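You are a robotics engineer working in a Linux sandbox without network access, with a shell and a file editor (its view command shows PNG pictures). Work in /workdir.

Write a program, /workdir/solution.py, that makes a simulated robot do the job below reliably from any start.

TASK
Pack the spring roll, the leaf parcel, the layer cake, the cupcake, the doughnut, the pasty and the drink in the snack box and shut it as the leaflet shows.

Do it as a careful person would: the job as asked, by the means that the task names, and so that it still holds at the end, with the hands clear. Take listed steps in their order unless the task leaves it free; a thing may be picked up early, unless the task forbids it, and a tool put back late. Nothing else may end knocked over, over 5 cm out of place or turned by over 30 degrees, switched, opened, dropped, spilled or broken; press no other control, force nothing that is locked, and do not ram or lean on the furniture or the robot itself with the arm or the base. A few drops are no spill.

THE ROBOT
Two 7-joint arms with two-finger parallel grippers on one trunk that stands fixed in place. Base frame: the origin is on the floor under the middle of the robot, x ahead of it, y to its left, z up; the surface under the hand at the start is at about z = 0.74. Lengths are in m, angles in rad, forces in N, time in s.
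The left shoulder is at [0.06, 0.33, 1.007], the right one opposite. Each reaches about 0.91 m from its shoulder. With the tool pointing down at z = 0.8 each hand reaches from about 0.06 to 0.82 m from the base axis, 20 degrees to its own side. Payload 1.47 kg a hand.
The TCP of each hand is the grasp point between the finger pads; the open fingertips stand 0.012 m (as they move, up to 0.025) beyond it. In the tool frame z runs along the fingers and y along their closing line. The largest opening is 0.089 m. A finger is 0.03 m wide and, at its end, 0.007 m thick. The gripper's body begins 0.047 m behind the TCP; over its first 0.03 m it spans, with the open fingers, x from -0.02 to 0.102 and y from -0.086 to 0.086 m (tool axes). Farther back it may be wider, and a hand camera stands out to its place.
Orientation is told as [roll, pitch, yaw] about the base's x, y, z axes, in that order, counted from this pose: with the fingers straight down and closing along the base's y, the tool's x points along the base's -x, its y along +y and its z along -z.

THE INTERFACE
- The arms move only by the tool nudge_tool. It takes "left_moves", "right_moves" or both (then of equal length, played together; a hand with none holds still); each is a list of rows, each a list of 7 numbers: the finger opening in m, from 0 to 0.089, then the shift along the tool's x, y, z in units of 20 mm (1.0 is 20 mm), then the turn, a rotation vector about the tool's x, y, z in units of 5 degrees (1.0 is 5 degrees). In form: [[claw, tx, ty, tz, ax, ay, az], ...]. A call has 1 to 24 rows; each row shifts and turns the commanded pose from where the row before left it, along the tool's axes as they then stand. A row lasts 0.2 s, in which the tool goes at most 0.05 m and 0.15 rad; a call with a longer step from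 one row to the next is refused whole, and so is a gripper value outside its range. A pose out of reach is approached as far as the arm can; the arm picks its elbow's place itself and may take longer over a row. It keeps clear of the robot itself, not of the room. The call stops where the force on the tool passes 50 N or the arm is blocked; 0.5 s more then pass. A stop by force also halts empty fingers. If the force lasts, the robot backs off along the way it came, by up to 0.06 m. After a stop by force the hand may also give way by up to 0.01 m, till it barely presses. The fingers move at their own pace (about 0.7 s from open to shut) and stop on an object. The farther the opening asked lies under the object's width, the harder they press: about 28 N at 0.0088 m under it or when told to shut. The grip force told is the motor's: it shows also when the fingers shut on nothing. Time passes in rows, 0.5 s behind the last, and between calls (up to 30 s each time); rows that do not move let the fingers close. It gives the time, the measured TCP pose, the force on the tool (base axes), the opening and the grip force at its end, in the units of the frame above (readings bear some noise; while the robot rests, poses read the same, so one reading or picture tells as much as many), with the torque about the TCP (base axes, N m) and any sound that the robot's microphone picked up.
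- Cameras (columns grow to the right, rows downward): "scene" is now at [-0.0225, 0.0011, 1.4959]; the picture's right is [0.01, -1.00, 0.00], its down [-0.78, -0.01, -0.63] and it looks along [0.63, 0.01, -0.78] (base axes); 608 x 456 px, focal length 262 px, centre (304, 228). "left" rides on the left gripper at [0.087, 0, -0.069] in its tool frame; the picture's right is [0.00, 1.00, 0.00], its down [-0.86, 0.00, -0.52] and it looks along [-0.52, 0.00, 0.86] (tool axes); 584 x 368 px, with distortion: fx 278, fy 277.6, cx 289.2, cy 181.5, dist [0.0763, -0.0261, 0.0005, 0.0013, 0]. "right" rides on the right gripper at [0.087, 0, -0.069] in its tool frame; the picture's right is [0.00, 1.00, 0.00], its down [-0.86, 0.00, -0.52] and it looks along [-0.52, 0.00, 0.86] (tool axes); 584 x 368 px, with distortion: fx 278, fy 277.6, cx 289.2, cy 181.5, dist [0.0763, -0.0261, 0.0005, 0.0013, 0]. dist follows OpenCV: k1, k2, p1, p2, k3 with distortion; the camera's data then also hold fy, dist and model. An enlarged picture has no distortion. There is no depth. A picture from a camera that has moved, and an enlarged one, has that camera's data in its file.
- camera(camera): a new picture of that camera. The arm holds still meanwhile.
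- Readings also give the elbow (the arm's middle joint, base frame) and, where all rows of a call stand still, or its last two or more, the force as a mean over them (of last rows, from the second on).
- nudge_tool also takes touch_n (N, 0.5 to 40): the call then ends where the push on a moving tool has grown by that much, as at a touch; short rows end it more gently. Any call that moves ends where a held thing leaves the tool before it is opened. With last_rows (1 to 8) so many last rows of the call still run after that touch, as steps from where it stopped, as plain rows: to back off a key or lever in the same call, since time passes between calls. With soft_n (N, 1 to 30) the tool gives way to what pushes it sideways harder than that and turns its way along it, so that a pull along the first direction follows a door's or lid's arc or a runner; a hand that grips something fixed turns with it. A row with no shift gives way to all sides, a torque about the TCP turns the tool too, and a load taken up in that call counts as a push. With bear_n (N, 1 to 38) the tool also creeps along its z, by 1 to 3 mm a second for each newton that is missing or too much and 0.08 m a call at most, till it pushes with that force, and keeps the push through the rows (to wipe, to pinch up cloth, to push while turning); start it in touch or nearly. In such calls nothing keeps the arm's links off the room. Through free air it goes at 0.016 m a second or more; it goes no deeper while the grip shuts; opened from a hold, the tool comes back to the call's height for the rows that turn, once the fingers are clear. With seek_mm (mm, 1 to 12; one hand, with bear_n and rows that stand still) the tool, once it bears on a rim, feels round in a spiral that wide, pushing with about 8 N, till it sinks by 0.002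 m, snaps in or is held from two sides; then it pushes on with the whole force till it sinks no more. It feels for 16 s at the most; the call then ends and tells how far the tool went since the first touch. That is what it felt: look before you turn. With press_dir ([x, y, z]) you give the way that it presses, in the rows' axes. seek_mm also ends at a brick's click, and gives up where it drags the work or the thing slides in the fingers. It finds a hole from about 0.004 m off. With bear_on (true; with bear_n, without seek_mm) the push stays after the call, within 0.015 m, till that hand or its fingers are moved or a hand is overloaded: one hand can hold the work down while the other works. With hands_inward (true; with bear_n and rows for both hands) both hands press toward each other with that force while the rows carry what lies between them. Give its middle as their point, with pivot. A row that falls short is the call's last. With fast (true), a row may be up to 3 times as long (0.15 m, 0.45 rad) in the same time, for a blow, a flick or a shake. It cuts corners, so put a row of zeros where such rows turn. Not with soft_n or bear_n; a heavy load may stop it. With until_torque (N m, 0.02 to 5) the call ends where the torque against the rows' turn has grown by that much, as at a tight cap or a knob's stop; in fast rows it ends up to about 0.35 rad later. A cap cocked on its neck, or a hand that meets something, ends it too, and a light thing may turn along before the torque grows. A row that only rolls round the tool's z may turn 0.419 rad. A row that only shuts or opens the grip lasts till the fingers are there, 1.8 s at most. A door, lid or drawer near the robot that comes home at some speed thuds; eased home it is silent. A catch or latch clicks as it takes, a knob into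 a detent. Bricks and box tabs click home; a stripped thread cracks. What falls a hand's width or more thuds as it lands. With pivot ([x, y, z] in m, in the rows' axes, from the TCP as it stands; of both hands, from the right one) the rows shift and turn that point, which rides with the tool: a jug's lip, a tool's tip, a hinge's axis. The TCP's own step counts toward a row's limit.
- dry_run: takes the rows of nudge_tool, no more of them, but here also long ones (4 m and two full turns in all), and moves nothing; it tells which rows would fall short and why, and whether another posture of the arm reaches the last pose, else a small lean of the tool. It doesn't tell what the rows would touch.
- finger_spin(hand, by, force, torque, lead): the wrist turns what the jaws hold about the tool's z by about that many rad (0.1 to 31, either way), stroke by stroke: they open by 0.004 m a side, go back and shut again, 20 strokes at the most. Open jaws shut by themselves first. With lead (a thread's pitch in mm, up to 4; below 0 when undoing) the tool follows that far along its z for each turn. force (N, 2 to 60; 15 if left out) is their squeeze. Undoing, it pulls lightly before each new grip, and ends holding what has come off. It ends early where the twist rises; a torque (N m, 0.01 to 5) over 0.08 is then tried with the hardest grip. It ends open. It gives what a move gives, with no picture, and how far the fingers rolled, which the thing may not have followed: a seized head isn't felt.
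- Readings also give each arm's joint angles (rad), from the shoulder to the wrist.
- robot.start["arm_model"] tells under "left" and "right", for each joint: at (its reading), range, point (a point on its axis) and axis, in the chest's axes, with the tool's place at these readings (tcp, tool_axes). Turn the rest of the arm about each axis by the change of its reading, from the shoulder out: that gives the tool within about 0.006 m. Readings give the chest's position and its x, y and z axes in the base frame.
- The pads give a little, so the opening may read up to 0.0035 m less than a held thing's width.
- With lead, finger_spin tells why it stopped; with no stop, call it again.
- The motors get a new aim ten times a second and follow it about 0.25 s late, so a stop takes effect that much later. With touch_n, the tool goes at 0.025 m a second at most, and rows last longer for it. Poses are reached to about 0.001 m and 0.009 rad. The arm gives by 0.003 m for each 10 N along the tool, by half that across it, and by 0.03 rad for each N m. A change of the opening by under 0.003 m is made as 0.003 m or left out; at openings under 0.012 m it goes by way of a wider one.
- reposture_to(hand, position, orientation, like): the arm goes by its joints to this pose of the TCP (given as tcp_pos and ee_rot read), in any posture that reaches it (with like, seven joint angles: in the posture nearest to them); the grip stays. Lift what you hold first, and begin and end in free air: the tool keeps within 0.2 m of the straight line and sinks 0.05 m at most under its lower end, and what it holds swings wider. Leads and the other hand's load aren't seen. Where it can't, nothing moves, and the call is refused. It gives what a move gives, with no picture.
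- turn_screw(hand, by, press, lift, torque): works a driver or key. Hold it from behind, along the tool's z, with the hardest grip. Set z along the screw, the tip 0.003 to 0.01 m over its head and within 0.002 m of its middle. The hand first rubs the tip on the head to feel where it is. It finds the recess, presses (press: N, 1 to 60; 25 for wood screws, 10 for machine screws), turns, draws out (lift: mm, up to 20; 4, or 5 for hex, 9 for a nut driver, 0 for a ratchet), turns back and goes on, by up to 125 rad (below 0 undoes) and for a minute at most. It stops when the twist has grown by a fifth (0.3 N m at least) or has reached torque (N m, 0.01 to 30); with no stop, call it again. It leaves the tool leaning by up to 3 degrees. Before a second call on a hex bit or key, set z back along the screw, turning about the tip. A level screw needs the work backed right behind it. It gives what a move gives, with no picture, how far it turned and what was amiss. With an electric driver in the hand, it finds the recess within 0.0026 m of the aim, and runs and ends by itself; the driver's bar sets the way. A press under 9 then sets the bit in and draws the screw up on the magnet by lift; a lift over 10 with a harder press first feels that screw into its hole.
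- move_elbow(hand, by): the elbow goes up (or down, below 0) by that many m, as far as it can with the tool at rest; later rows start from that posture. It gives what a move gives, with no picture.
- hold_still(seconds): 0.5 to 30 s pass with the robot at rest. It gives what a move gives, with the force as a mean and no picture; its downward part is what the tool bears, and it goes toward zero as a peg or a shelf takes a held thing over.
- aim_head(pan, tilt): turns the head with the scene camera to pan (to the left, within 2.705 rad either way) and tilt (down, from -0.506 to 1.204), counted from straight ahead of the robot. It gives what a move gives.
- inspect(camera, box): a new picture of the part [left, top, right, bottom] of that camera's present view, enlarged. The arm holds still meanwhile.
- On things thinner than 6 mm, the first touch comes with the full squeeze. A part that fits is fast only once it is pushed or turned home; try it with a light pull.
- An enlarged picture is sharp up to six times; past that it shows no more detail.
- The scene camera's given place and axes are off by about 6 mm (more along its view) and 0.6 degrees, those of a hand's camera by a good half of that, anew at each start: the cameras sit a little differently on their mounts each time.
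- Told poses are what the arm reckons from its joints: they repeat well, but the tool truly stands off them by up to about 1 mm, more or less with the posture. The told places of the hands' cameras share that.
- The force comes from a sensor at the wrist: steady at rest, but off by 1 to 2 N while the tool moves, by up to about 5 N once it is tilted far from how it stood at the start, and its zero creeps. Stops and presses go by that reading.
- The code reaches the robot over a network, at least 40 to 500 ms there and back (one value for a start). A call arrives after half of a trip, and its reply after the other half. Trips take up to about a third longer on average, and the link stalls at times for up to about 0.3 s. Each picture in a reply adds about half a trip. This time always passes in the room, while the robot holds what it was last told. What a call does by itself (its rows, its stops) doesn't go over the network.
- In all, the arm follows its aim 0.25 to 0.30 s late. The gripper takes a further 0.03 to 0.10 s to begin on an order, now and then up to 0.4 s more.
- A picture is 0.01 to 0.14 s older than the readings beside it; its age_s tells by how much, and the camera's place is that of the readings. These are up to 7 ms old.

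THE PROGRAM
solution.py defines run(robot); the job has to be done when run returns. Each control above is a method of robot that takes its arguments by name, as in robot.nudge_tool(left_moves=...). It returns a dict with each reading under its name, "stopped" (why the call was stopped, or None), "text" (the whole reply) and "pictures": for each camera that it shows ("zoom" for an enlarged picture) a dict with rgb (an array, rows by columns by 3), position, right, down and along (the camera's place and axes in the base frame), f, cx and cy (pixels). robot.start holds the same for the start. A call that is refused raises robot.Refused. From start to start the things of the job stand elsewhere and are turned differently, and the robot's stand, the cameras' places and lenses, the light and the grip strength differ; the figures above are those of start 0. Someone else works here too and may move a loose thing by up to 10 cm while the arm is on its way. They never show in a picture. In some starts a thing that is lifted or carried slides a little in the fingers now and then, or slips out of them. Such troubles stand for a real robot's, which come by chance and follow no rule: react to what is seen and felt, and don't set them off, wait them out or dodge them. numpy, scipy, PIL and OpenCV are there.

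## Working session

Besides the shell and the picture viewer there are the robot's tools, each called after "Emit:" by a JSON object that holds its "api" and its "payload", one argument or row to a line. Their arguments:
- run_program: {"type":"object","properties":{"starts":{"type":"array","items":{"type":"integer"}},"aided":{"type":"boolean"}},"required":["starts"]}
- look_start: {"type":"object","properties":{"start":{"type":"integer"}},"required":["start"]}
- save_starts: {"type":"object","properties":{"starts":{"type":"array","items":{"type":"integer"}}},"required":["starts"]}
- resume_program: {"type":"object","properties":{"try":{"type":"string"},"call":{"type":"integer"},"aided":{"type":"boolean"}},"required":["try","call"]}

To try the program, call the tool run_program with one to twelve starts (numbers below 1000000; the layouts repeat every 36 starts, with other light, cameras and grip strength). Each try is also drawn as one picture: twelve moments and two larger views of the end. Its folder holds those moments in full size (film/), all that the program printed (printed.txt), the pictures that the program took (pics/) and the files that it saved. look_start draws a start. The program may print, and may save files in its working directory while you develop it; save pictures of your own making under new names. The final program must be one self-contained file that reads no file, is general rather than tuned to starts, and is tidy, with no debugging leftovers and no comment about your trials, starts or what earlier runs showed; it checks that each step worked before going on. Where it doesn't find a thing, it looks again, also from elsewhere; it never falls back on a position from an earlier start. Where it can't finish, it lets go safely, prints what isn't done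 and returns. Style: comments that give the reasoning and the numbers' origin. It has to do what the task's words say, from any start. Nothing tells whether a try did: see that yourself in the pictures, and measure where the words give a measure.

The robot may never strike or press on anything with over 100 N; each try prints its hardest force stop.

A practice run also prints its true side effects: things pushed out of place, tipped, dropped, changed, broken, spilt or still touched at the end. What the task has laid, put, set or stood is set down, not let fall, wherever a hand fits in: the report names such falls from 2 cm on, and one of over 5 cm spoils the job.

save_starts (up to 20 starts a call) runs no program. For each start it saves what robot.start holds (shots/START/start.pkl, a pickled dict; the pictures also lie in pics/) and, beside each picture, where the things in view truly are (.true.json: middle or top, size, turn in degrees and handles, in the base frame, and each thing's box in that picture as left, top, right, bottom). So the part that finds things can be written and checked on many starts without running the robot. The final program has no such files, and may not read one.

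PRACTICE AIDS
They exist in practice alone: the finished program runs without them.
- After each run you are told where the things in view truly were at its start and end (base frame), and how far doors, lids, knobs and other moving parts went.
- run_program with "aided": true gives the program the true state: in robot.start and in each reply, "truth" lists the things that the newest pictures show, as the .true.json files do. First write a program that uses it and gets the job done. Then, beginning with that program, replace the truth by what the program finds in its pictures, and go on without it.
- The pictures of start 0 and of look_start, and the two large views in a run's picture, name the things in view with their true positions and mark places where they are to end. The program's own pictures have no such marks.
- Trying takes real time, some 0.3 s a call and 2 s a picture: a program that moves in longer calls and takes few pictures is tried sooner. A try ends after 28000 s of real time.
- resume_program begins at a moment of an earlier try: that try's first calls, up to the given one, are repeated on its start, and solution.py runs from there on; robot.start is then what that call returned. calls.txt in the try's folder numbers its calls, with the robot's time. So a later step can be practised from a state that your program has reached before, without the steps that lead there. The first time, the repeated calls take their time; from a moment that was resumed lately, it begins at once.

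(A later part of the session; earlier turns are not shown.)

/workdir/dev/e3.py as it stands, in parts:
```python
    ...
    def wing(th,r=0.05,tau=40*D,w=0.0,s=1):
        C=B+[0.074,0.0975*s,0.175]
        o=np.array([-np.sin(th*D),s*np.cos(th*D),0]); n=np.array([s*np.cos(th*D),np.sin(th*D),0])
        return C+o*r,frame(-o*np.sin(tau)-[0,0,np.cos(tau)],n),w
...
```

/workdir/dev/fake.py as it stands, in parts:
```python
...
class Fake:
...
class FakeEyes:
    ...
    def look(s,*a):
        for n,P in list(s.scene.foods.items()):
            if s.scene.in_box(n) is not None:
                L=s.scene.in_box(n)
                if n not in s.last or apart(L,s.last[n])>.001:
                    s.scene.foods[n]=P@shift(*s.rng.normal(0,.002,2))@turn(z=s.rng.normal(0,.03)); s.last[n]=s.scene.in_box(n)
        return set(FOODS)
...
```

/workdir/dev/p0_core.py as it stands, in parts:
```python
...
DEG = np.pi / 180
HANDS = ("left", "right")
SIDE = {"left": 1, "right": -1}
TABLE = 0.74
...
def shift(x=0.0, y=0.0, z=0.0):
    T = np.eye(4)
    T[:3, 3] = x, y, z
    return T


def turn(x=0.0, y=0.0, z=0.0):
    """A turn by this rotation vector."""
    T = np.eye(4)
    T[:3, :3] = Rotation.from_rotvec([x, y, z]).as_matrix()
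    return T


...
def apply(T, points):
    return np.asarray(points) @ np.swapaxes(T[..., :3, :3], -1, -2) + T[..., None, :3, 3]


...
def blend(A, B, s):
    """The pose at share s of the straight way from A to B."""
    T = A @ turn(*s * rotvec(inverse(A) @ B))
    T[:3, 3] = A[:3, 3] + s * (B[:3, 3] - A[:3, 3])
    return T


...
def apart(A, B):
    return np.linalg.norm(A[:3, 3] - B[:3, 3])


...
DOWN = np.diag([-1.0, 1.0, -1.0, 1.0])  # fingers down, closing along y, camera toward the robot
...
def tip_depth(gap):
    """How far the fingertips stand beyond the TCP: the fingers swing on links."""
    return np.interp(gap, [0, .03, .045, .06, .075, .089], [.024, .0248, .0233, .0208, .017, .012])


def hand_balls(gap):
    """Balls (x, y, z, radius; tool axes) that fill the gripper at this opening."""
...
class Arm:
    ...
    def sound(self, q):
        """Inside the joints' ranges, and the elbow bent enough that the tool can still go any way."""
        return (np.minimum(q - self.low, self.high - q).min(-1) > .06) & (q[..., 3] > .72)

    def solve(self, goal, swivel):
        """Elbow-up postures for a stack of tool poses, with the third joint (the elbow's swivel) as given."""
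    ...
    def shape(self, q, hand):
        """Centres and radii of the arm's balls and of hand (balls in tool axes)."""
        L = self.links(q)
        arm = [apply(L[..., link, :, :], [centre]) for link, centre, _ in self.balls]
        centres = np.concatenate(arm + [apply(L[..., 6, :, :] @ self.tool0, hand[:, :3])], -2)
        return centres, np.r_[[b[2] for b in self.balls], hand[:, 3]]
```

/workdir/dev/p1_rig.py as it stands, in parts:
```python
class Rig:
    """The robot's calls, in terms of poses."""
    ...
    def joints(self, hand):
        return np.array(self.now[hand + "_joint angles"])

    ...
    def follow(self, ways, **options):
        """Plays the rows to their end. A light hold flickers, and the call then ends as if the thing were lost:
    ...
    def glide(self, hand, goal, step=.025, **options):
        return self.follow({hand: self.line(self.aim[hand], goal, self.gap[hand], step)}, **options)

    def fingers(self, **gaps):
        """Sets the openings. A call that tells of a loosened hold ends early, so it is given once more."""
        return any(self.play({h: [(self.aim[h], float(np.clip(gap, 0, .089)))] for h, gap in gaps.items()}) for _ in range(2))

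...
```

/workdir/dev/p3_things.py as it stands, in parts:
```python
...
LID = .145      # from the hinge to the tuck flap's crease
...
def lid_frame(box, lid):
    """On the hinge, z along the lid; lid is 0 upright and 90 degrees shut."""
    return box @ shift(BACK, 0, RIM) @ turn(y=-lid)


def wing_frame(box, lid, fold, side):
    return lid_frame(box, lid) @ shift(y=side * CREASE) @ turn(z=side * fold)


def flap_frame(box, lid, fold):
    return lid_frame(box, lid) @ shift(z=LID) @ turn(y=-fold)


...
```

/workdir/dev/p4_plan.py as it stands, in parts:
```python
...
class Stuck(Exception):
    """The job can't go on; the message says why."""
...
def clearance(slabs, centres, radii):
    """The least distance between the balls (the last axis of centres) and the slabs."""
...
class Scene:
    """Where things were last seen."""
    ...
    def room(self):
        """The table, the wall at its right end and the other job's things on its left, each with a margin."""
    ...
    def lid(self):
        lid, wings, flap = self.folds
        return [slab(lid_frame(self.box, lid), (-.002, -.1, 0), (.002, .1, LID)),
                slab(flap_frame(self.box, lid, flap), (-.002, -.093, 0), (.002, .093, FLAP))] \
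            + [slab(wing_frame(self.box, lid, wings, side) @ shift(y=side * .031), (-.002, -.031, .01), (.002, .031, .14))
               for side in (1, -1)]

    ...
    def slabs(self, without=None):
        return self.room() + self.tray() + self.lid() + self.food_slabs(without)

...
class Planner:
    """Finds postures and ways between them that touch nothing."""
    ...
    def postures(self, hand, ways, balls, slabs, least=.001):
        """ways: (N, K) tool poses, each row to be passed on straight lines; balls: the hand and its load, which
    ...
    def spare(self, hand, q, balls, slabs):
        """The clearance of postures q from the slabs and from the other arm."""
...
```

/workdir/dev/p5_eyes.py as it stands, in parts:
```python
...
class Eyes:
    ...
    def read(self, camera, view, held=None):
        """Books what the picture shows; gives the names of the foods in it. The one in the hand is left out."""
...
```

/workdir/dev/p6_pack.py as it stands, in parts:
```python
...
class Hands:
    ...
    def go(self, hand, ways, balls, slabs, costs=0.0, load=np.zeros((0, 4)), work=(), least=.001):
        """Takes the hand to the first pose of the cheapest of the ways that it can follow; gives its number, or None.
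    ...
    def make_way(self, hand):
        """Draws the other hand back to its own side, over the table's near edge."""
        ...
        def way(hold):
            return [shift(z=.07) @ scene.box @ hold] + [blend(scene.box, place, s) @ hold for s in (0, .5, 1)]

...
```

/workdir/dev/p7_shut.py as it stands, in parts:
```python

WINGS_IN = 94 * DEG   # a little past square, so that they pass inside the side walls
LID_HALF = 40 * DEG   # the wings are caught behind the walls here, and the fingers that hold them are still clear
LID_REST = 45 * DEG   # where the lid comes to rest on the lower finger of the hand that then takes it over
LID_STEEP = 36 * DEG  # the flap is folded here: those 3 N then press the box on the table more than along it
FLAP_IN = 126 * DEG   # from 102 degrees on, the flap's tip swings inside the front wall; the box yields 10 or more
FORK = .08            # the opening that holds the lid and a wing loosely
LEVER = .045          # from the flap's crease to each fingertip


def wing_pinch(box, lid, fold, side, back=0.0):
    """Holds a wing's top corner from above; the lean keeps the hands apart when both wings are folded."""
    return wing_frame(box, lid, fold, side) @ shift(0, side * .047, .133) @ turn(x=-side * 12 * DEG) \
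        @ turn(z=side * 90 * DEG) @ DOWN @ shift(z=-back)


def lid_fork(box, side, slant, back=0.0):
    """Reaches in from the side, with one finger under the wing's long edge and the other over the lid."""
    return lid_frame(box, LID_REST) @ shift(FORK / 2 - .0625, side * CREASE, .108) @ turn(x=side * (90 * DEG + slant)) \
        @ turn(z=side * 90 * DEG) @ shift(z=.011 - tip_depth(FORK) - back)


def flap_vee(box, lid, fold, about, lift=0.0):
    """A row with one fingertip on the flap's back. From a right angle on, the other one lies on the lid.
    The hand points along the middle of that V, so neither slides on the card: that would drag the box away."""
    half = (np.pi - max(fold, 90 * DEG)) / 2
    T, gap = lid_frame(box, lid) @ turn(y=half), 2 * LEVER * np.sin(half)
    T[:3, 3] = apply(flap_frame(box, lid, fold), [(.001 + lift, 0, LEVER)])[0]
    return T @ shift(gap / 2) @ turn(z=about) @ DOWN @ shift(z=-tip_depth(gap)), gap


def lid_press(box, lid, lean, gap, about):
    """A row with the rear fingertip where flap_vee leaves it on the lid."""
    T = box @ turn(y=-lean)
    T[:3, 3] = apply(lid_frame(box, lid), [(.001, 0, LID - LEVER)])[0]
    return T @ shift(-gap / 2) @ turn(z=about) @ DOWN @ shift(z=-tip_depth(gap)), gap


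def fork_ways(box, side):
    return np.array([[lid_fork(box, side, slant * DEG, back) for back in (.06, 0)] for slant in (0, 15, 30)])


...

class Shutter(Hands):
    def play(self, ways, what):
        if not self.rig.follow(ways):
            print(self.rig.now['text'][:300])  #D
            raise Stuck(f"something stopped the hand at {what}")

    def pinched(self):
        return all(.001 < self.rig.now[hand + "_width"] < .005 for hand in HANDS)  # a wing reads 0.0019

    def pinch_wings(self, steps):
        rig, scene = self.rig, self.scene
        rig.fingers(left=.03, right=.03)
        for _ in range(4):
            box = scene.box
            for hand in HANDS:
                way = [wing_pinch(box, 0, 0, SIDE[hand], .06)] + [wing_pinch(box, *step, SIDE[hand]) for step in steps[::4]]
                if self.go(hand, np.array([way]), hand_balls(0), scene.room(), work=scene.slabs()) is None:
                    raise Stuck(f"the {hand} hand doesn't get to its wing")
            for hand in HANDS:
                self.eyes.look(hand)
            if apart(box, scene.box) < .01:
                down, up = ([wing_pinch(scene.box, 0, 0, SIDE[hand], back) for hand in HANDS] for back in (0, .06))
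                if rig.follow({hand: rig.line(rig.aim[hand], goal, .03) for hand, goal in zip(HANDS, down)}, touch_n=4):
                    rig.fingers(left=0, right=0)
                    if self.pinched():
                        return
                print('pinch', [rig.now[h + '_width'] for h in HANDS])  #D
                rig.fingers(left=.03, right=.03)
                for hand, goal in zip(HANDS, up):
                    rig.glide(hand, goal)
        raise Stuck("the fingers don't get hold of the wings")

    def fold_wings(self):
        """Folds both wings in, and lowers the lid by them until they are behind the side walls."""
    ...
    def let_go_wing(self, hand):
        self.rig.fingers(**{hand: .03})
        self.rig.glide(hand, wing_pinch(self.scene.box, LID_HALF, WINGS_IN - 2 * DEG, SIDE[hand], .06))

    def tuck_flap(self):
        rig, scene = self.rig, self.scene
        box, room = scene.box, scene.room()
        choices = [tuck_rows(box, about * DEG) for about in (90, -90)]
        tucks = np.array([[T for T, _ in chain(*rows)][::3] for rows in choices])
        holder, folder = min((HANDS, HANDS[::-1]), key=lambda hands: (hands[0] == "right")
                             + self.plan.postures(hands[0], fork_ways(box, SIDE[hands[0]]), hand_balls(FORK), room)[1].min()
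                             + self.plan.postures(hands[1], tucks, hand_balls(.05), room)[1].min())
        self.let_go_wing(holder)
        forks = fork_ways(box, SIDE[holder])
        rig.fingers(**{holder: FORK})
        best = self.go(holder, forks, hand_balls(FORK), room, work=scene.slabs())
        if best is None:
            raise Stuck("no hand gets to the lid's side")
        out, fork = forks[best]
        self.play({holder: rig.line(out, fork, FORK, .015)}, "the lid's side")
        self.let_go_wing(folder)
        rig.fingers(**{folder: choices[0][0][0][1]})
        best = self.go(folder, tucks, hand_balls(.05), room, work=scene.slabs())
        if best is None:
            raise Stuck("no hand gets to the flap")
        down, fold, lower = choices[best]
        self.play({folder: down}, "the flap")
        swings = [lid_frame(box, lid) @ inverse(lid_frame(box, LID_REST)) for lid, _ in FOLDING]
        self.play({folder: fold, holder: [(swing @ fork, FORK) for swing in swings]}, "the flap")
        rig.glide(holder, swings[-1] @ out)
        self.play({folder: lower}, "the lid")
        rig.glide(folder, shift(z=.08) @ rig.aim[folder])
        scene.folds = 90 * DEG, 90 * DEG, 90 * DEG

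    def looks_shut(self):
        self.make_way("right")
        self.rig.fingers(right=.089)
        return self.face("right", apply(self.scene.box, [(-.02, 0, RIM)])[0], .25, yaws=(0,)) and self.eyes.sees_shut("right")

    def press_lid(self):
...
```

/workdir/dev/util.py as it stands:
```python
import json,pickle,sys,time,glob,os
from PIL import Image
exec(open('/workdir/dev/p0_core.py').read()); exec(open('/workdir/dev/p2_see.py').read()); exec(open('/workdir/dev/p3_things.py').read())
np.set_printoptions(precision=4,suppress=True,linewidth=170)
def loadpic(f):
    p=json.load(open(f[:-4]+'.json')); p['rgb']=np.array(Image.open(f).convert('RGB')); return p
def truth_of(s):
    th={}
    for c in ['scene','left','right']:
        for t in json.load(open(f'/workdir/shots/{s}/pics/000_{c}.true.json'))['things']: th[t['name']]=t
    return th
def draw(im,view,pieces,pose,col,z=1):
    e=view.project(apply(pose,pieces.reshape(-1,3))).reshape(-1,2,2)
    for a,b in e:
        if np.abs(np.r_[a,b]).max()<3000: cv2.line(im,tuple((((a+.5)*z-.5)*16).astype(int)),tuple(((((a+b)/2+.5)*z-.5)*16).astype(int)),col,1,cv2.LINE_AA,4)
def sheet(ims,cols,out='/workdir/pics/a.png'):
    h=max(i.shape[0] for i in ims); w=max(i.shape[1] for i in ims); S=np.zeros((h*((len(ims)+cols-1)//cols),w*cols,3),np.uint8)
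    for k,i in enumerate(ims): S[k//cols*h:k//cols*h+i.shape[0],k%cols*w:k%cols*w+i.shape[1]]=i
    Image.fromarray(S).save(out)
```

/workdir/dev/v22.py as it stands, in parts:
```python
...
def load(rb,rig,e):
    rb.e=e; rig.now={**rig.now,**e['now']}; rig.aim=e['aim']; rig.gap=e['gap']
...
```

```bash
cd /workdir/dev; cat fake.py | head -60; cat > t17.py <<'E'
import pickle,sys
src=''.join(open(f).read() for f in 'p0_core.py p1_rig.py p2_see.py p3_things.py p4_plan.py p6_pack.py p7_shut.py'.split())
exec(src)
class R:
    start=pickle.load(open('/workdir/shots/0/start.pkl','rb'))
rig=Rig(R); P=Planner(rig)
import json,glob
C=set()
for n in range(36):
    t=json.load(open(glob.glob(f'/workdir/shots/{n}/pics/000_scene.true.json')[0])); t=t if isinstance(t,list) else t.get('things',t)
    C.add(tuple([x for x in t if x['name']=='snack box'][0]['centre'][:2]))
print(sorted(C))
def wing_hold(box,lid,side,lean,back=0,t=.075,s=.05):
    return wing_frame(box,lid,90*DEG,side)@shift(0,side*s,t)@turn(x=-side*lean)@turn(z=side*90*DEG)@DOWN@shift(z=-back-tip_depth(0))
for c in sorted(C):
    box=shift(*c,TABLE); sc=Scene(box); o=''
    for h in HANDS:
        for flip in (0,1):
          ways=np.array([[wing_hold(box,38*DEG,SIDE[h],l*DEG,b)@turn(z=flip*np.pi) for b in(.06,0)] for l in(40,46,52)])
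          if (ways[0,0,2,0]<0): continue
          q,cost=P.postures(h,ways,hand_balls(.03),sc.room()); o+=' %s%d %s'%(h,flip,cost.round(1))
          if np.isfinite(cost[2]): o+=str(q[2].round(1))
    print(c,o)
E
python3 t17.py
```

```text
from util import *
import io,contextlib
for f in ('p1_rig','p4_plan','dbg','p6_pack'): exec(open('/workdir/dev/'+f+'.py').read())
class Fake:
    class Refused(Exception): pass
    def __init__(s,n):
        s.start=pickle.load(open(f'/workdir/shots/{n}/start.pkl','rb')); st=s.start; s.t=0; s.calls=0
        s.arm={h:Arm(st['arm_model'][h],np.array(st['chest position']),SIDE[h]) for h in HANDS}
        s.q={h:np.array(st[h+'_joint angles']) for h in HANDS}; s.gap={h:.089 for h in HANDS}; s.aim={h:s.arm[h].tool(s.q[h]) for h in HANDS}
        st.update(s.reply())
    def reply(s,text=''):
        s.calls+=1; r=dict(stopped=None,text=text,t=s.t)
        for h in HANDS:
            T=s.arm[h].tool(s.q[h]); r.update({h+'_tcp_pos':T[:3,3],h+'_ee_rot':Rotation.from_matrix((T@DOWN)[:3,:3]).as_euler('xyz'),h+'_joint angles':s.q[h],h+'_width':s.gap[h] or .007,h+'_finger_force':2.,h+'_force':[0,0,0]})
        return r
    def nudge_tool(s,left_moves=None,right_moves=None,**k):
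        text=''
        for h,rows in(('left',left_moves),('right',right_moves)):
            for r in rows or ():
                s.aim[h]=s.aim[h]@shift(*np.array(r[1:4])*.02)@turn(*np.array(r[4:])*5*DEG); s.gap[h]=r[0]
                s.q[h],ok=s.arm[h].follow(s.q[h],s.aim[h],6); s.t+=.2
                if not ok or (np.minimum(s.q[h]-s.arm[h].low,s.arm[h].high-s.q[h])<0).any(): text='out of reach'
        s.t+=1; return s.reply(text)
    def reposture_to(s,hand,position,orientation,like):
        s.q[hand]=np.array(like); s.aim[hand]=s.arm[hand].tool(s.q[hand]); s.t+=3; return s.reply()
    def hold_still(s,seconds): return s.reply()
class FakeEyes:
    def __init__(s,scene,rng): s.scene=scene; s.rng=rng; s.last={}
    def look(s,*a):
        for n,P in list(s.scene.foods.items()):
            if s.scene.in_box(n) is not None:
                L=s.scene.in_box(n)
                if n not in s.last or apart(L,s.last[n])>.001:
                    s.scene.foods[n]=P@shift(*s.rng.normal(0,.002,2))@turn(z=s.rng.normal(0,.03)); s.last[n]=s.scene.in_box(n)
        return set(FOODS)
    def sag(s,h,n,p): return 0.
def layout(n,seed=0):
    rng=np.random.default_rng(n+100*seed); th=truth_of(n); b=th['snack box']['centre']; sc=Scene(shift(b[0],b[1],TABLE))
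    LF=pickle.load(open('/workdir/dev/leaflets.pkl','rb')); sc.leaflet=sc.box@LF[n]
    for nme in FOODS:
        if nme in th: sc.foods[nme]=shift(*th[nme]['centre'][:2],TABLE)@turn(z=th[nme]['yaw']*DEG)
    for nme,f in FOODS.items():
        while nme not in sc.foods:
            P=sc.box@shift(rng.uniform(.11,.28),rng.uniform(-.18,.14))@turn(z=rng.uniform(0,6.3)); B=food_balls(f,P)
            if clearance(sc.slabs()[1:],B[:,:3],B[:,3])>.022 and np.hypot(P[0,3]-.06,abs(P[1,3])-.33)<.85: sc.foods[nme]=P
    return sc
def trial(n,seed=0,show=False):
    R=Fake(n); rig=Rig(R); sc=layout(n,seed); P=Packer(rig,FakeEyes(sc,np.random.default_rng(n))); out=io.StringIO(); t0=time.time(); res='ok'
    pos={k:(inverse(sc.box)@v)[:2,3].round(2).tolist() for k,v in sc.foods.items()}
    with contextlib.redirect_stdout(out):
        try:
            for name in FOODS: P.pack(name)
        except Stuck as e: res='STUCK %s %s'%(e,pos[name])
    o=out.getvalue()
    if show: print(pos); print(o)
    import re
    print(n,res,'t %.0f calls %d cpu %.0f'%(R.t,R.calls,time.time()-t0),'room',o.count(' room ['),'staged',o.count('aside'),'nopush',o.count('no push'),'!!',o.count('!!')+o.count('no route')+o.count('blocked'),'tight',[int(x) for x in re.findall(r'ok room (-?\d+)',o) if int(x)<3],flush=True)
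    return P
if __name__=='__main__':
    a=sys.argv[1:]; 
[(0.555, -0.14), (0.555, -0.09), (0.555, -0.04), (0.555, 0.01), (0.555, 0.06), (0.605, -0.14), (0.605, -0.09), (0.605, -0.04), (0.605, 0.01), (0.605, 0.06)]
(0.555, -0.14)  left0 [0.6 0.6 0.7][ 0.5  0.8  0.7  2.3 -2.2  1.8  2.7] right0 [inf inf 0.6][-0.4  0.5  0.7  3.  -2.9  1.8  2.9]
(0.555, -0.09)  left0 [0.5 0.5 0.6][ 0.4  0.7  0.7  2.4 -2.3  1.8  2.8] right0 [0.4 0.6 0.6][-0.1  0.5  0.7  2.9 -2.6  1.8  2.9]
(0.555, -0.04)  left0 [0.4 0.5 0.6][ 0.3  0.6  0.7  2.6 -2.3  1.8  2.8] right0 [0.3 0.4 0.6][ 0.1  0.5  0.7  2.8 -2.4  1.8  2.9]
(0.555, 0.01)  left0 [0.3 0.4 0.6][ 0.2  0.6  0.7  2.7 -2.4  1.8  2.9] right0 [0.4 0.5 0.6][ 0.6  0.5  0.4  2.6 -2.2  1.7  3. ]
(0.555, 0.06)  left0 [0.3 0.6 0.6][ 0.   0.5  0.7  2.8 -2.5  1.8  2.9] right0 [0.4 0.5 0.6][ 0.3  0.6  0.7  2.5 -2.3  1.8  2.8]
(0.605, -0.14)  left0 [0.5 0.6 0.7][ 0.4  0.8  0.7  2.2 -2.4  1.8  2.6] right0 [0.6 0.6 inf]
(0.605, -0.09)  left0 [0.5 0.5 0.6][ 0.3  0.7  0.7  2.3 -2.4  1.8  2.7] right0 [0.4 0.5 0.6][-0.2  0.5  0.7  2.8 -2.8  1.7  2.8]
(0.605, -0.04)  left0 [0.4 0.5 0.6][ 0.5  0.5  0.4  2.5 -2.3  1.6  2.9] right0 [0.3 0.5 0.5][ 0.4  0.5  0.4  2.6 -2.5  1.6  3. ]
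(0.605, 0.01)  left0 [0.3 0.5 0.5][ 0.4  0.5  0.4  2.6 -2.4  1.6  3. ] right0 [0.4 0.5 0.5][ 0.5  0.5  0.4  2.5 -2.4  1.6  2.9]
(0.605, 0.06)  left0 [0.3 0.5 0.6][-0.1  0.6  0.7  2.7 -2.7  1.7  2.8] right0 [0.4 0.5 0.6][ 0.2  0.7  0.7  2.4 -2.4  1.8  2.7]
```

```bash
cd /workdir/dev; cat > t18.py <<'E'
import pickle,sys,json,glob
src=''.join(open(f).read() for f in 'p0_core.py p1_rig.py p2_see.py p3_things.py p4_plan.py p6_pack.py p7_shut.py'.split())
exec(src)
class R:
    start=pickle.load(open('/workdir/shots/0/start.pkl','rb'))
rig=Rig(R); P=Planner(rig); LF=pickle.load(open('leaflets.pkl','rb'))
def wing_hold(box,lid,fold,side,lean,back=0,t=.075,s=.048):
    return wing_frame(box,lid,fold,side)@shift(0,side*s,t)@turn(x=-side*lean)@turn(z=side*90*DEG)@DOWN@shift(z=-back-tip_depth(0))
steps = [(0, fold) for fold in np.linspace(0, WINGS_IN, 20)] + [(lid, WINGS_IN) for lid in np.linspace(0, 38*DEG, 21)]
done=set()
for n in range(36):
    t=json.load(open(f'/workdir/shots/{n}/pics/000_scene.true.json')); t=t if isinstance(t,list) else t.get('things',t)
    c=tuple([x for x in t if x['name']=='snack box'][0]['centre'][:2])
    if c in done: continue
    done.add(c)
    box=shift(*c,TABLE); sc=Scene(box); sc.leaflet=box@min(LF.values() if isinstance(LF,dict) else LF,key=lambda T:T[0,3]); o=''
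    for h in HANDS:
        ways=np.array([[wing_hold(box,0,0,SIDE[h],l*DEG,.06)]+[wing_hold(box,*s,SIDE[h],l*DEG) for s in steps[::4]]+[wing_hold(box,*steps[-1],SIDE[h],l*DEG,.06)] for l in(40,46,52)])
        q,cost=P.postures(h,ways,hand_balls(.03),sc.room()); o+=' %s %s'%(h,cost.round(1))
        k=1
        if np.isfinite(cost[k]):
            qq=q[k]
            for T in ways[k]: qq,_=rig.arm[h].follow(qq,T)
            o+=str(q[k].round(1))+str(qq.round(1))
        o+='\n            '
    print(c,o.strip())
E
python3 t18.py
```

```text
(0.555, 0.01) left [inf inf inf]
             right [inf inf inf]
(0.555, -0.04) left [1.7 inf inf]
             right [1.1 inf inf]
(0.555, -0.09) left [1.4 inf inf]
             right [1.4 inf inf]
(0.605, 0.01) left [1.5 inf inf]
             right [1.2 inf inf]
(0.555, 0.06) left [ 1. inf inf]
             right [1.6 inf inf]
(0.605, -0.04) left [1.3 inf inf]
             right [1.4 inf inf]
(0.605, 0.06) left [1.3 inf inf]
             right [1.4 inf inf]
(0.555, -0.14) left [1.4 inf inf]
             right [inf inf inf]
(0.605, -0.09) left [1.4 inf inf]
             right [1.1 inf inf]
(0.605, -0.14) left [1.4 inf inf]
             right [1.2 inf inf]
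```

```bash
cd /workdir/dev; cp p7_shut.py old2_p7.py; python3 - <<'E'
s=open('p7_shut.py').read()
i=s.index('WINGS_IN ='); j=s.index('class Shutter')
s=s[:i]+'''WINGS_IN = 94 * DEG  # a little past square, so that they pass inside the side walls
LID_HALF = 38 * DEG  # the wings are caught behind the walls here, and there is still room for fingers on them
FLAP_IN = 126 * DEG  # from 102 degrees on, the flap's tip swings inside the front wall; the rest is to spare
LEVER = .045         # from the flap's crease to each fingertip


def wing_pinch(box, lid, fold, side, back=0.0):
    """Holds a wing's top corner from above; the lean keeps the hands apart when both wings are folded."""
    return wing_frame(box, lid, fold, side) @ shift(0, side * .047, .133) @ turn(x=-side * 12 * DEG) \\
        @ turn(z=side * 90 * DEG) @ DOWN @ shift(z=-back)


def wing_holds(box, side):
    """Ways to a folded wing from the front, about level: over the rim, and under the arc of the flap's tip."""
    return np.array([[wing_frame(box, LID_HALF, 89 * DEG, side) @ shift(0, side * .044, .07) @ turn(x=-side * lean * DEG)
                      @ turn(z=side * 90 * DEG) @ DOWN @ shift(z=-back - tip_depth(0)) for back in (.08, 0)]
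                     for lean in (52, 49)])


def flap_vee(box, lid, fold, about, lift=0.0):
    """A row with one fingertip on the flap's back. From a right angle on, the other one lies on the lid.
    The hand points along the middle of that V, so neither slides on the card, which would drag the box."""
    half = (np.pi - max(fold, 90 * DEG)) / 2
    T, gap = lid_frame(box, lid) @ turn(y=half), 2 * LEVER * np.sin(half)
    T[:3, 3] = apply(flap_frame(box, lid, fold), [(.001 + lift, 0, LEVER)])[0]
    return T @ shift(gap / 2) @ turn(z=about) @ DOWN @ shift(z=-tip_depth(gap)), gap


def lid_press(box, lid, lean, gap, about):
    """A row with the rear fingertip where flap_vee leaves it on the lid."""
    T = box @ turn(y=-lean)
    T[:3, 3] = apply(lid_frame(box, lid), [(.001, 0, LID - LEVER)])[0]
    return T @ shift(-gap / 2) @ turn(z=about) @ DOWN @ shift(z=-tip_depth(gap)), gap


def tuck_rows(box, about):
    """The rows that fold the flap, and those that then lower the lid: up to 72 degrees with the flap held in,
    and, as its tip is then behind the front wall, the rest of the way with one finger on the lid."""
    lids = np.linspace(LID_HALF, 72 * DEG, 20)
    gap = flap_vee(box, 0, FLAP_IN, about)[1]
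    return ([flap_vee(box, LID_HALF, 0, about, lift) for lift in (.06, .04, .02, .01)]
            + [flap_vee(box, LID_HALF, fold, about) for fold in np.linspace(0, FLAP_IN, 24)],
            [flap_vee(box, lid, FLAP_IN, about) for lid in lids]
            + [lid_press(box, lids[-1], lean, gap, about) for lean in np.linspace(lids[-1] - (np.pi - FLAP_IN) / 2, 0, 8)]
            + [lid_press(box, lids[-1], 0, wider, about) for wider in np.linspace(gap, .065, 4)]
            + [lid_press(box, lid, 0, .065, about) for lid in np.linspace(lids[-1], 90 * DEG, 12)])


'''+s[j:]
i=s.index('    def tuck_flap'); j=s.index('    def looks_shut')
s=s[:i]+'''    def tuck_flap(self):
        """The flap takes 2 N to fold, which would swing the lid and shift the box: one hand holds both by a wing."""
        rig, scene = self.rig, self.scene
        box, room = scene.box, scene.room()
        choices = [tuck_rows(box, about * DEG) for about in (90, -90)]
        tucks = np.array([[T for T, _ in (fold + lower)[::3]] for fold, lower in choices])
        holder, folder = min((HANDS, HANDS[::-1]), key=lambda hands:
                             self.plan.postures(hands[0], wing_holds(box, SIDE[hands[0]]), hand_balls(.03), room)[1].min()
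                             + self.plan.postures(hands[1], tucks, hand_balls(.05), room)[1].min())
        self.let_go_wing(holder)
        holds = wing_holds(box, SIDE[holder])
        best = self.go(holder, holds, hand_balls(.03), room, work=scene.slabs())
        if best is None:
            raise Stuck("no hand gets to a wing from the front")
        out, hold = holds[best]
        rig.glide(holder, hold, .015)
        rig.fingers(**{holder: 0})
        if not self.pinched():
            raise Stuck("the fingers don't get hold of the folded wing")
        self.let_go_wing(folder)
        rig.fingers(**{folder: choices[0][0][0][1]})
        best = self.go(folder, tucks, hand_balls(.05), room, work=scene.slabs())
        if best is None:
            raise Stuck("no hand gets to the flap")
        fold, lower = choices[best]
        self.play({folder: fold}, "the flap")
        scene.folds = LID_HALF, WINGS_IN, FLAP_IN
        rig.fingers(**{holder: .016})
        rig.glide(holder, out, .015)
        self.make_way(folder)
        self.play({folder: lower}, "the lid")
        rig.glide(folder, shift(z=.08) @ rig.aim[folder])
        scene.folds = 90 * DEG, 90 * DEG, 90 * DEG

'''+s[j:]
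open('p7_shut.py','w').write(s)
E
cat > t19.py <<'E'
from fake import *
exec(open('/workdir/dev/p7_shut.py').read())
Shutter.pinched=lambda s:True
LF=pickle.load(open('/workdir/dev/leaflets.pkl','rb')); done=set()
for n in range(36):
    c=tuple(truth_of(n)['snack box']['centre'][:2])
    if c in done: continue
    done.add(c)
    for k in range(2):
        R=Fake(n); rig=Rig(R); rng=np.random.default_rng(n+k); sc=Scene(shift(*c,TABLE)); sc.leaflet=sc.box@LF[n]; sc.box=sc.box@shift(*rng.uniform(-.015,.015,2))@turn(z=rng.uniform(-.1,.1)); S=Shutter(rig,FakeEyes(sc,rng)); o=[]
        def play(ways,what):
            m=9
            for i in range(max(map(len,ways.values()))):
                if not rig.play({h:w[i:i+1] for h,w in ways.items()}): o.append('SHORT '+what); break
                m=min(m,S.plan.spare('left',rig.joints('left'),hand_balls(rig.gap['left']),[])+.02)
            o.append('%s %s %.3f'%(what[4:],list(ways)[-1][0],m))
            if what=='the flap': o.append('cam%+.0f'%rig.aim[list(ways)[0]][1,0])
        S.play=play
        try:
            for h in HANDS: S.make_way(h)
            S.fold_wings(); S.tuck_flap(); S.make_way('left'); S.make_way('right')
        except Stuck as e: o.append('STUCK %s'%e)
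        print(c,*o,R.calls,flush=True)
E
python3 t19.py
```

```text
(0.555, 0.01) wings r 0.062 flap r 0.054 cam+1 lid r 0.191 138
(0.555, 0.01) wings r 0.062 flap l 0.065 cam+1 lid l 0.235 140
(0.555, -0.04) wings r 0.062 flap r 0.065 cam-1 lid r 0.223 141
(0.555, -0.04) wings r 0.062 flap r 0.065 cam-1 lid r 0.251 137
(0.555, -0.09) wings r 0.059 flap r 0.054 cam+1 lid r 0.285 139
(0.555, -0.09) wings r 0.062 flap r 0.054 cam+1 lid r 0.285 139
(0.605, 0.01) wings r 0.039 STUCK no hand gets to the flap 60
(0.605, 0.01) wings r 0.062 STUCK no hand gets to the flap 59
(0.555, 0.06) wings r 0.062 flap l 0.065 cam+1 lid l 0.271 143
(0.555, 0.06) wings r 0.062 flap l 0.065 cam+1 lid l 0.276 142
(0.605, -0.04) wings r 0.062 STUCK no hand gets to the flap 59
(0.605, -0.04) wings r 0.062 STUCK no hand gets to the flap 59
(0.605, 0.06) wings r 0.062 STUCK no hand gets to the flap 61
(0.605, 0.06) wings r 0.054 STUCK no hand gets to the flap 64
(0.555, -0.14) wings r 0.062 flap r 0.054 cam+1 lid r 0.328 139
(0.555, -0.14) wings r 0.062 flap r 0.054 cam+1 lid r 0.320 138
(0.605, -0.09) STUCK the left hand doesn't get to its wing 4
(0.605, -0.09) wings r 0.044 flap r 0.054 cam+1 lid r 0.282 137
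(0.605, -0.14) wings r 0.037 flap r 0.054 cam+1 lid r 0.296 140
(0.605, -0.14) STUCK the left hand doesn't get to its wing 4
```

```bash
cd /workdir/dev; cat > t20.py <<'E'
from fake import *
exec(open('/workdir/dev/p7_shut.py').read())
np.set_printoptions(linewidth=200,suppress=True)
R=Fake(0); rig=Rig(R); P=Planner(rig)
def why(h,way,sc):
    arm=rig.arm[h]
    for sw in (-.7,-.35,0,.35,.7):
        q,ok=arm.solve(way[:1],sw); q=q[0]; msg='ok' if ok[0] else 'first %s'%q.round(1)
        for k,T in enumerate(way):
            if msg!='ok': break
            q,th=arm.follow(q,T)
            if not th or not arm.sound(q): msg='row %d %s %s'%(k,th,q.round(2))
            elif clearance(sc.room(),*arm.shape(q,hand_balls(0)[:0]))<.015: msg='row %d hit'%k
        print('   ',h,sw,msg)
box=shift(.605,.01,TABLE); sc=Scene(box); sc.leaflet=box@shift(.2,-.35)
for about in(90,-90):
    f,l=tuck_rows(box,about*DEG); way=np.array([T for T,_ in (f+l)[::3]]); print(about); why('left',way,sc)
steps = [(0, fold) for fold in np.linspace(0, WINGS_IN, 20)] + [(lid, WINGS_IN) for lid in np.linspace(0, LID_HALF, 21)]
box=shift(.615,-.14,TABLE)@turn(z=-.08); sc=Scene(box); sc.leaflet=box@shift(.2,-.35)
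why('left',np.array([wing_pinch(box,0,0,1,.06)]+[wing_pinch(box,*s,1) for s in steps[::4]]),sc)
E
python3 t20.py
```

```text
90
    left -0.7 first [ 0.5  1.1 -0.7  0.2  0.7  2.  -1.2]
    left -0.35 first [ 0.4  1.3 -0.4 -0.1  0.4  2.1 -1.1]
    left 0 first [ 0.5  1.   0.   0.4  0.1  1.9 -1.1]
    left 0.35 first [ 0.5  1.2  0.4  0.  -0.3  2.  -1. ]
    left 0.7 first [ 0.4  1.1  0.7  0.2 -0.6  2.  -1. ]
-90
    left -0.7 first [ 0.5  1.1 -0.7  0.2  0.7  2.   2. ]
    left -0.35 first [ 0.4  1.3 -0.4 -0.1  0.4  2.1  2.1]
    left 0 first [0.5 1.  0.  0.4 0.1 1.9 2.1]
    left 0.35 first [ 0.5  1.2  0.4  0.  -0.3  2.   2.1]
    left 0.7 first [ 0.4  1.1  0.7  0.2 -0.6  2.   2.2]
    left -0.7 first [ 0.5  1.1 -0.7  0.3  0.8  1.8 -1.3]
    left -0.35 first [ 0.4  1.2 -0.4  0.1  0.5  1.8 -1.3]
    left 0 first [ 0.4  0.8  0.   0.9  0.2  1.4 -1.3]
    left 0.35 first [ 0.4  1.3  0.4 -0.1 -0.2  1.8 -1.2]
    left 0.7 first [ 0.2  1.1  0.7  0.4 -0.4  1.7 -1.1]
```

```bash
cd /workdir/dev; python3 - <<'E'
def sub(f,a,b):
    s=open(f).read(); assert s.count(a)==1,(f,a,s.count(a)); open(f,'w').write(s.replace(a,b))
f='p7_shut.py'
s=open(f).read()
i=s.index('def wing_pinch'); j=s.index('def lid_press')
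s=s[:i]+'''WING_STEPS = [(0, fold) for fold in np.linspace(0, WINGS_IN, 20)] + [(lid, WINGS_IN) for lid in np.linspace(0, LID_HALF, 21)]


def wing_pinch(box, lid, fold, side, lean, place=(.042, .109)):
    """Holds a wing by its faces, with the fingertips at place (out, along the lid; by default its top corner).
    The hand leans outward from the lid's direction by lean degrees."""
    return wing_frame(box, lid, fold, side) @ shift(0, side * place[0], place[1]) @ turn(x=-side * lean * DEG) \\
        @ turn(z=side * 90 * DEG) @ DOWN @ shift(z=-tip_depth(0))


def wing_way(box, side, lean):
    """Down on the open wing, in with it, and on with the lid."""
    way = [wing_pinch(box, *step, side, lean) for step in WING_STEPS]
    return [way[0] @ shift(z=-.05)] + way


def wing_holds(box, side):
    """Ways to a folded wing from the front, about level: 0.01 over the rim, and as far under the flap tip's arc."""
    return np.array([[wing_pinch(box, LID_HALF, 89 * DEG, side, lean, (.044, .07)) @ shift(z=-back) for back in (.08, 0)]
                     for lean in (52, 49)])


def flap_vee(box, lid, fold, about, lift=0.0):
    """A row with one fingertip on the flap's back. From a right angle on, the other one lies on the lid, and
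    the hand points along the middle of that V: so neither slides on the card, which would drag the box."""
    half = (np.pi - max(fold, 90 * DEG)) / 2
    T, gap = lid_frame(box, lid) @ turn(y=min(half, 20 * DEG + fold / 3)), 2 * LEVER * np.sin(half)
    T[:3, 3] = apply(flap_frame(box, lid, fold), [(.001 + lift, 0, LEVER)])[0]
    return T @ shift(gap / 2) @ turn(z=about) @ DOWN @ shift(z=-tip_depth(gap)), gap


'''+s[j:]
i=s.index('    def pinch_wings'); j=s.index('    def tuck_flap')
s=s[:i]+'''    def pinch_wings(self):
        """Gives each hand's way from there."""
        rig, scene, leans = self.rig, self.scene, {}
        rig.fingers(left=.03, right=.03)
        for _ in range(4):
            box = scene.box
            for hand in HANDS:
                ways = np.array([wing_way(box, SIDE[hand], lean)[::4] for lean in WING_LEANS])
                best = self.go(hand, ways, hand_balls(0), scene.room(), WING_LEANS / 20, work=scene.slabs())
                if best is None:
                    raise Stuck(f"the {hand} hand doesn't get to its wing")
                leans[hand] = WING_LEANS[best]
            for hand in HANDS:
                self.eyes.look(hand)
            if apart(box, scene.box) < .01:
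                ways = {hand: wing_way(scene.box, SIDE[hand], leans[hand]) for hand in HANDS}
                if rig.follow({hand: [(blend(rig.aim[hand], way[1], s), .03) for s in (.4, .7, 1)]
                               for hand, way in ways.items()}, touch_n=4):
                    rig.fingers(left=0, right=0)
                    if self.pinched():
                        return ways
                print('pinch', [rig.now[h + '_width'] for h in HANDS])  #D
                for hand in HANDS:
                    self.let_go_wing(hand)
        raise Stuck("the fingers don't get hold of the wings")

    def fold_wings(self):
        """Folds both wings in, and lowers the lid by them until they are behind the side walls."""
        ways = self.pinch_wings()
        self.scene.folds = LID_HALF, WINGS_IN, 0
        self.play({hand: [(T, 0) for T in way[1:]] for hand, way in ways.items()}, "the wings")
        if not self.pinched():
            raise Stuck("a wing slipped out of the fingers")

    def let_go_wing(self, hand):
        self.rig.fingers(**{hand: .03})
        self.rig.glide(hand, self.rig.aim[hand] @ shift(z=-.06))

'''+s[j:]
s=s.replace("WING_STEPS = [","WING_LEANS = np.array([12, 22, 32])  # the more the hand leans, the farther off the box may stand\nWING_STEPS = [",1)
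s=s.replace("each fingertip\n\n\nWING_LEANS","each fingertip\nWING_LEANS")
open(f,'w').write(s)
E
sed -i 's/for k in range(2):/for k in range(3):/' t19.py; python3 t19.py
```

```text
(0.555, 0.01) wings r 0.062 flap r 0.065 cam-1 lid r 0.191 138
(0.555, 0.01) wings r 0.062 flap r 0.054 cam+1 lid r 0.175 138
(0.555, 0.01) wings r 0.062 flap l 0.065 cam+1 lid l 0.206 140
(0.555, -0.04) wings r 0.062 flap r 0.065 cam-1 lid r 0.223 139
(0.555, -0.04) wings r 0.062 flap l 0.054 cam-1 lid l 0.155 139
(0.555, -0.04) wings r 0.062 flap l 0.054 cam-1 lid l 0.154 139
(0.555, -0.09) wings r 0.062 flap l 0.054 cam-1 lid l 0.109 141
(0.555, -0.09) wings r 0.062 flap l 0.054 cam-1 lid l 0.106 142
(0.555, -0.09) wings r 0.045 STUCK no hand gets to a wing from the front 51
(0.605, 0.01) wings r 0.039 flap r 0.054 cam+1 lid r 0.229 141
(0.605, 0.01) wings r 0.062 flap l 0.065 cam+1 lid l 0.236 139
(0.605, 0.01) wings r 0.062 flap l 0.065 cam+1 lid l 0.225 141
(0.555, 0.06) wings r 0.062 flap l 0.054 cam-1 lid l 0.273 143
(0.555, 0.06) wings r 0.062 flap r 0.054 cam+1 lid r 0.131 142
(0.555, 0.06) wings r 0.062 flap r 0.054 cam+1 lid r 0.164 140
(0.605, -0.04) wings r 0.062 flap l 0.065 cam+1 lid l 0.206 140
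(0.605, -0.04) wings r 0.051 flap l 0.054 cam-1 lid l 0.179 143
(0.605, -0.04) wings r 0.050 flap l 0.062 cam-1 lid l 0.169 141
(0.605, 0.06) wings r 0.053 STUCK no hand gets to a wing from the front 53
(0.605, 0.06) wings r 0.054 flap r 0.054 cam+1 lid r 0.152 145
(0.605, 0.06) wings r 0.062 flap r 0.054 cam+1 lid r 0.179 144
(0.555, -0.14) wings r 0.062 flap l 0.062 cam-1 lid l 0.123 141
(0.555, -0.14) wings r 0.062 flap l 0.062 cam-1 lid l 0.137 139
(0.555, -0.14) wings r 0.062 flap l 0.054 cam-1 lid l 0.113 140
(0.605, -0.09) wings r 0.062 flap r 0.065 cam-1 lid r 0.264 140
(0.605, -0.09) wings r 0.062 flap r 0.065 cam-1 lid r 0.282 141
(0.605, -0.09) wings r 0.062 flap r 0.065 cam-1 lid r 0.276 139
(0.605, -0.14) wings r 0.036 flap r 0.054 cam+1 lid r 0.286 139
(0.605, -0.14) wings r 0.029 flap r 0.054 cam+1 lid r 0.270 140
(0.605, -0.14) wings r 0.030 flap r 0.054 cam+1 lid r 0.271 140
```

```bash
cd /workdir/dev; cat > t21.py <<'E'
from fake import *
exec(open('/workdir/dev/p7_shut.py').read())
np.set_printoptions(linewidth=200,suppress=True,precision=2)
Shutter.pinched=lambda s:True
LF=pickle.load(open('/workdir/dev/leaflets.pkl','rb')); done=set()
for n in range(36):
    c=tuple(truth_of(n)['snack box']['centre'][:2])
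    if c in done: continue
    done.add(c)
    for k in range(3):
        if (c,k) not in (((.555,-.09),2),((.605,.06),0)): continue
        R=Fake(n); rig=Rig(R); rng=np.random.default_rng(n+k); sc=Scene(shift(*c,TABLE)); sc.leaflet=sc.box@LF[n]; sc.box=sc.box@shift(*rng.uniform(-.015,.015,2))@turn(z=rng.uniform(-.1,.1)); S=Shutter(rig,FakeEyes(sc,rng)); o=[]
        for h in HANDS: S.make_way(h)
        S.fold_wings()
        try: S.tuck_flap()
        except Stuck as e:
            print(c,e,rig.gap)
            for h in HANDS:
                q,cost=S.plan.postures(h,wing_holds(sc.box,SIDE[h]),hand_balls(.03),sc.room()); print(h,rig.joints(h),q,cost,S.plan.spare(h,q,hand_balls(.03),sc.slabs()),S.plan.spare(h,q,hand_balls(.03),[]),S.plan.spare(h,rig.joints(h),hand_balls(.03),[]),S.plan.spare(h,rig.joints(h),hand_balls(.03),sc.slabs()))
E
python3 t21.py
```

```text
(0.555, -0.09) no hand gets to a wing from the front {'left': 0, 'right': 0.03}
left [ 1.38  0.28 -0.64  2.2  -1.34  0.51  2.13] [[ 0.46  0.72  0.7   2.35 -2.14  1.86  2.74]
 [ 0.45  0.65  0.7   2.37 -2.09  1.76  2.73]] [0.73 0.68] [0.02 0.02] [0.04 0.04] 0.034804857933364436 0.012999999999999394
right [ 2.7   0.25 -2.12  2.84  0.62 -0.39 -0.03] [[ 0.    0.    0.    0.    0.    0.    0.  ]
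 [-0.27  0.35  0.7   2.91 -2.85  1.62  2.93]] [ inf 0.68] [0.19 0.02] [0.28 0.08] 0.03480485793336445 0.029194865902324726
(0.605, 0.06) no hand gets to a wing from the front {'left': 0.03, 'right': 0}
left [ 2.14  0.48 -1.76  2.71 -0.2  -0.29  0.82] [[-0.22  0.54  0.7   2.75 -2.79  1.73  2.83]
 [ 0.22  0.34  0.35  2.74 -2.63  1.51  2.99]] [0.7  0.56] [0.02 0.02] [0.08 0.08] 0.03480485793303369 0.02919486590205472
right [ 1.02  0.3  -0.42  2.13 -1.52  0.41  2.13] [[ 0.26  0.7   0.7   2.41 -2.37  1.77  2.72]
 [ 0.26  0.63  0.7   2.42 -2.32  1.67  2.71]] [0.64 0.61] [0.02 0.02] [0.09 0.08] 0.0348048579330337 0.01299999999999964
```

```bash
cd /workdir/dev; python3 - <<'E'
def sub(f,a,b):
    s=open(f).read(); assert s.count(a)==1,(f,a,s.count(a)); open(f,'w').write(s.replace(a,b))
f='p7_shut.py'
sub(f,'''        self.rig.glide(hand, self.rig.aim[hand] @ shift(z=-.06))
''','''        self.rig.glide(hand, self.rig.aim[hand] @ shift(z=-.06))

    def step_aside(self, hand):
        """Lets go of the wing and moves off to the side, where the wrist has room to turn."""
        self.let_go_wing(hand)
        self.rig.glide(hand, shift(y=SIDE[hand] * .1) @ self.rig.aim[hand])
''')
sub(f,'self.let_go_wing(holder)','self.step_aside(holder)')
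sub(f,'self.let_go_wing(folder)','self.step_aside(folder)')
E
sed -i 's/for k in range(3):/for k in range(int(sys.argv[1]),int(sys.argv[2])):/' t19.py; (python3 t19.py 0 5 > o1.txt &  python3 t19.py 5 10 > o2.txt; wait); cat o1.txt o2.txt | wc -l; cat o1.txt o2.txt | grep -E "STUCK|SHORT|!!"; cat o1.txt o2.txt | awk '{print $5,$8,$12}' | sort | head -4
```

```text
101
   !! t=79 out of reac
(0.555, -0.14) wings r 0.062 STUCK no hand gets to the flap 61
0.029 0.065 0.270
0.030 0.065 0.271
0.030 0.065 0.314
0.033 0.065 0.266
```

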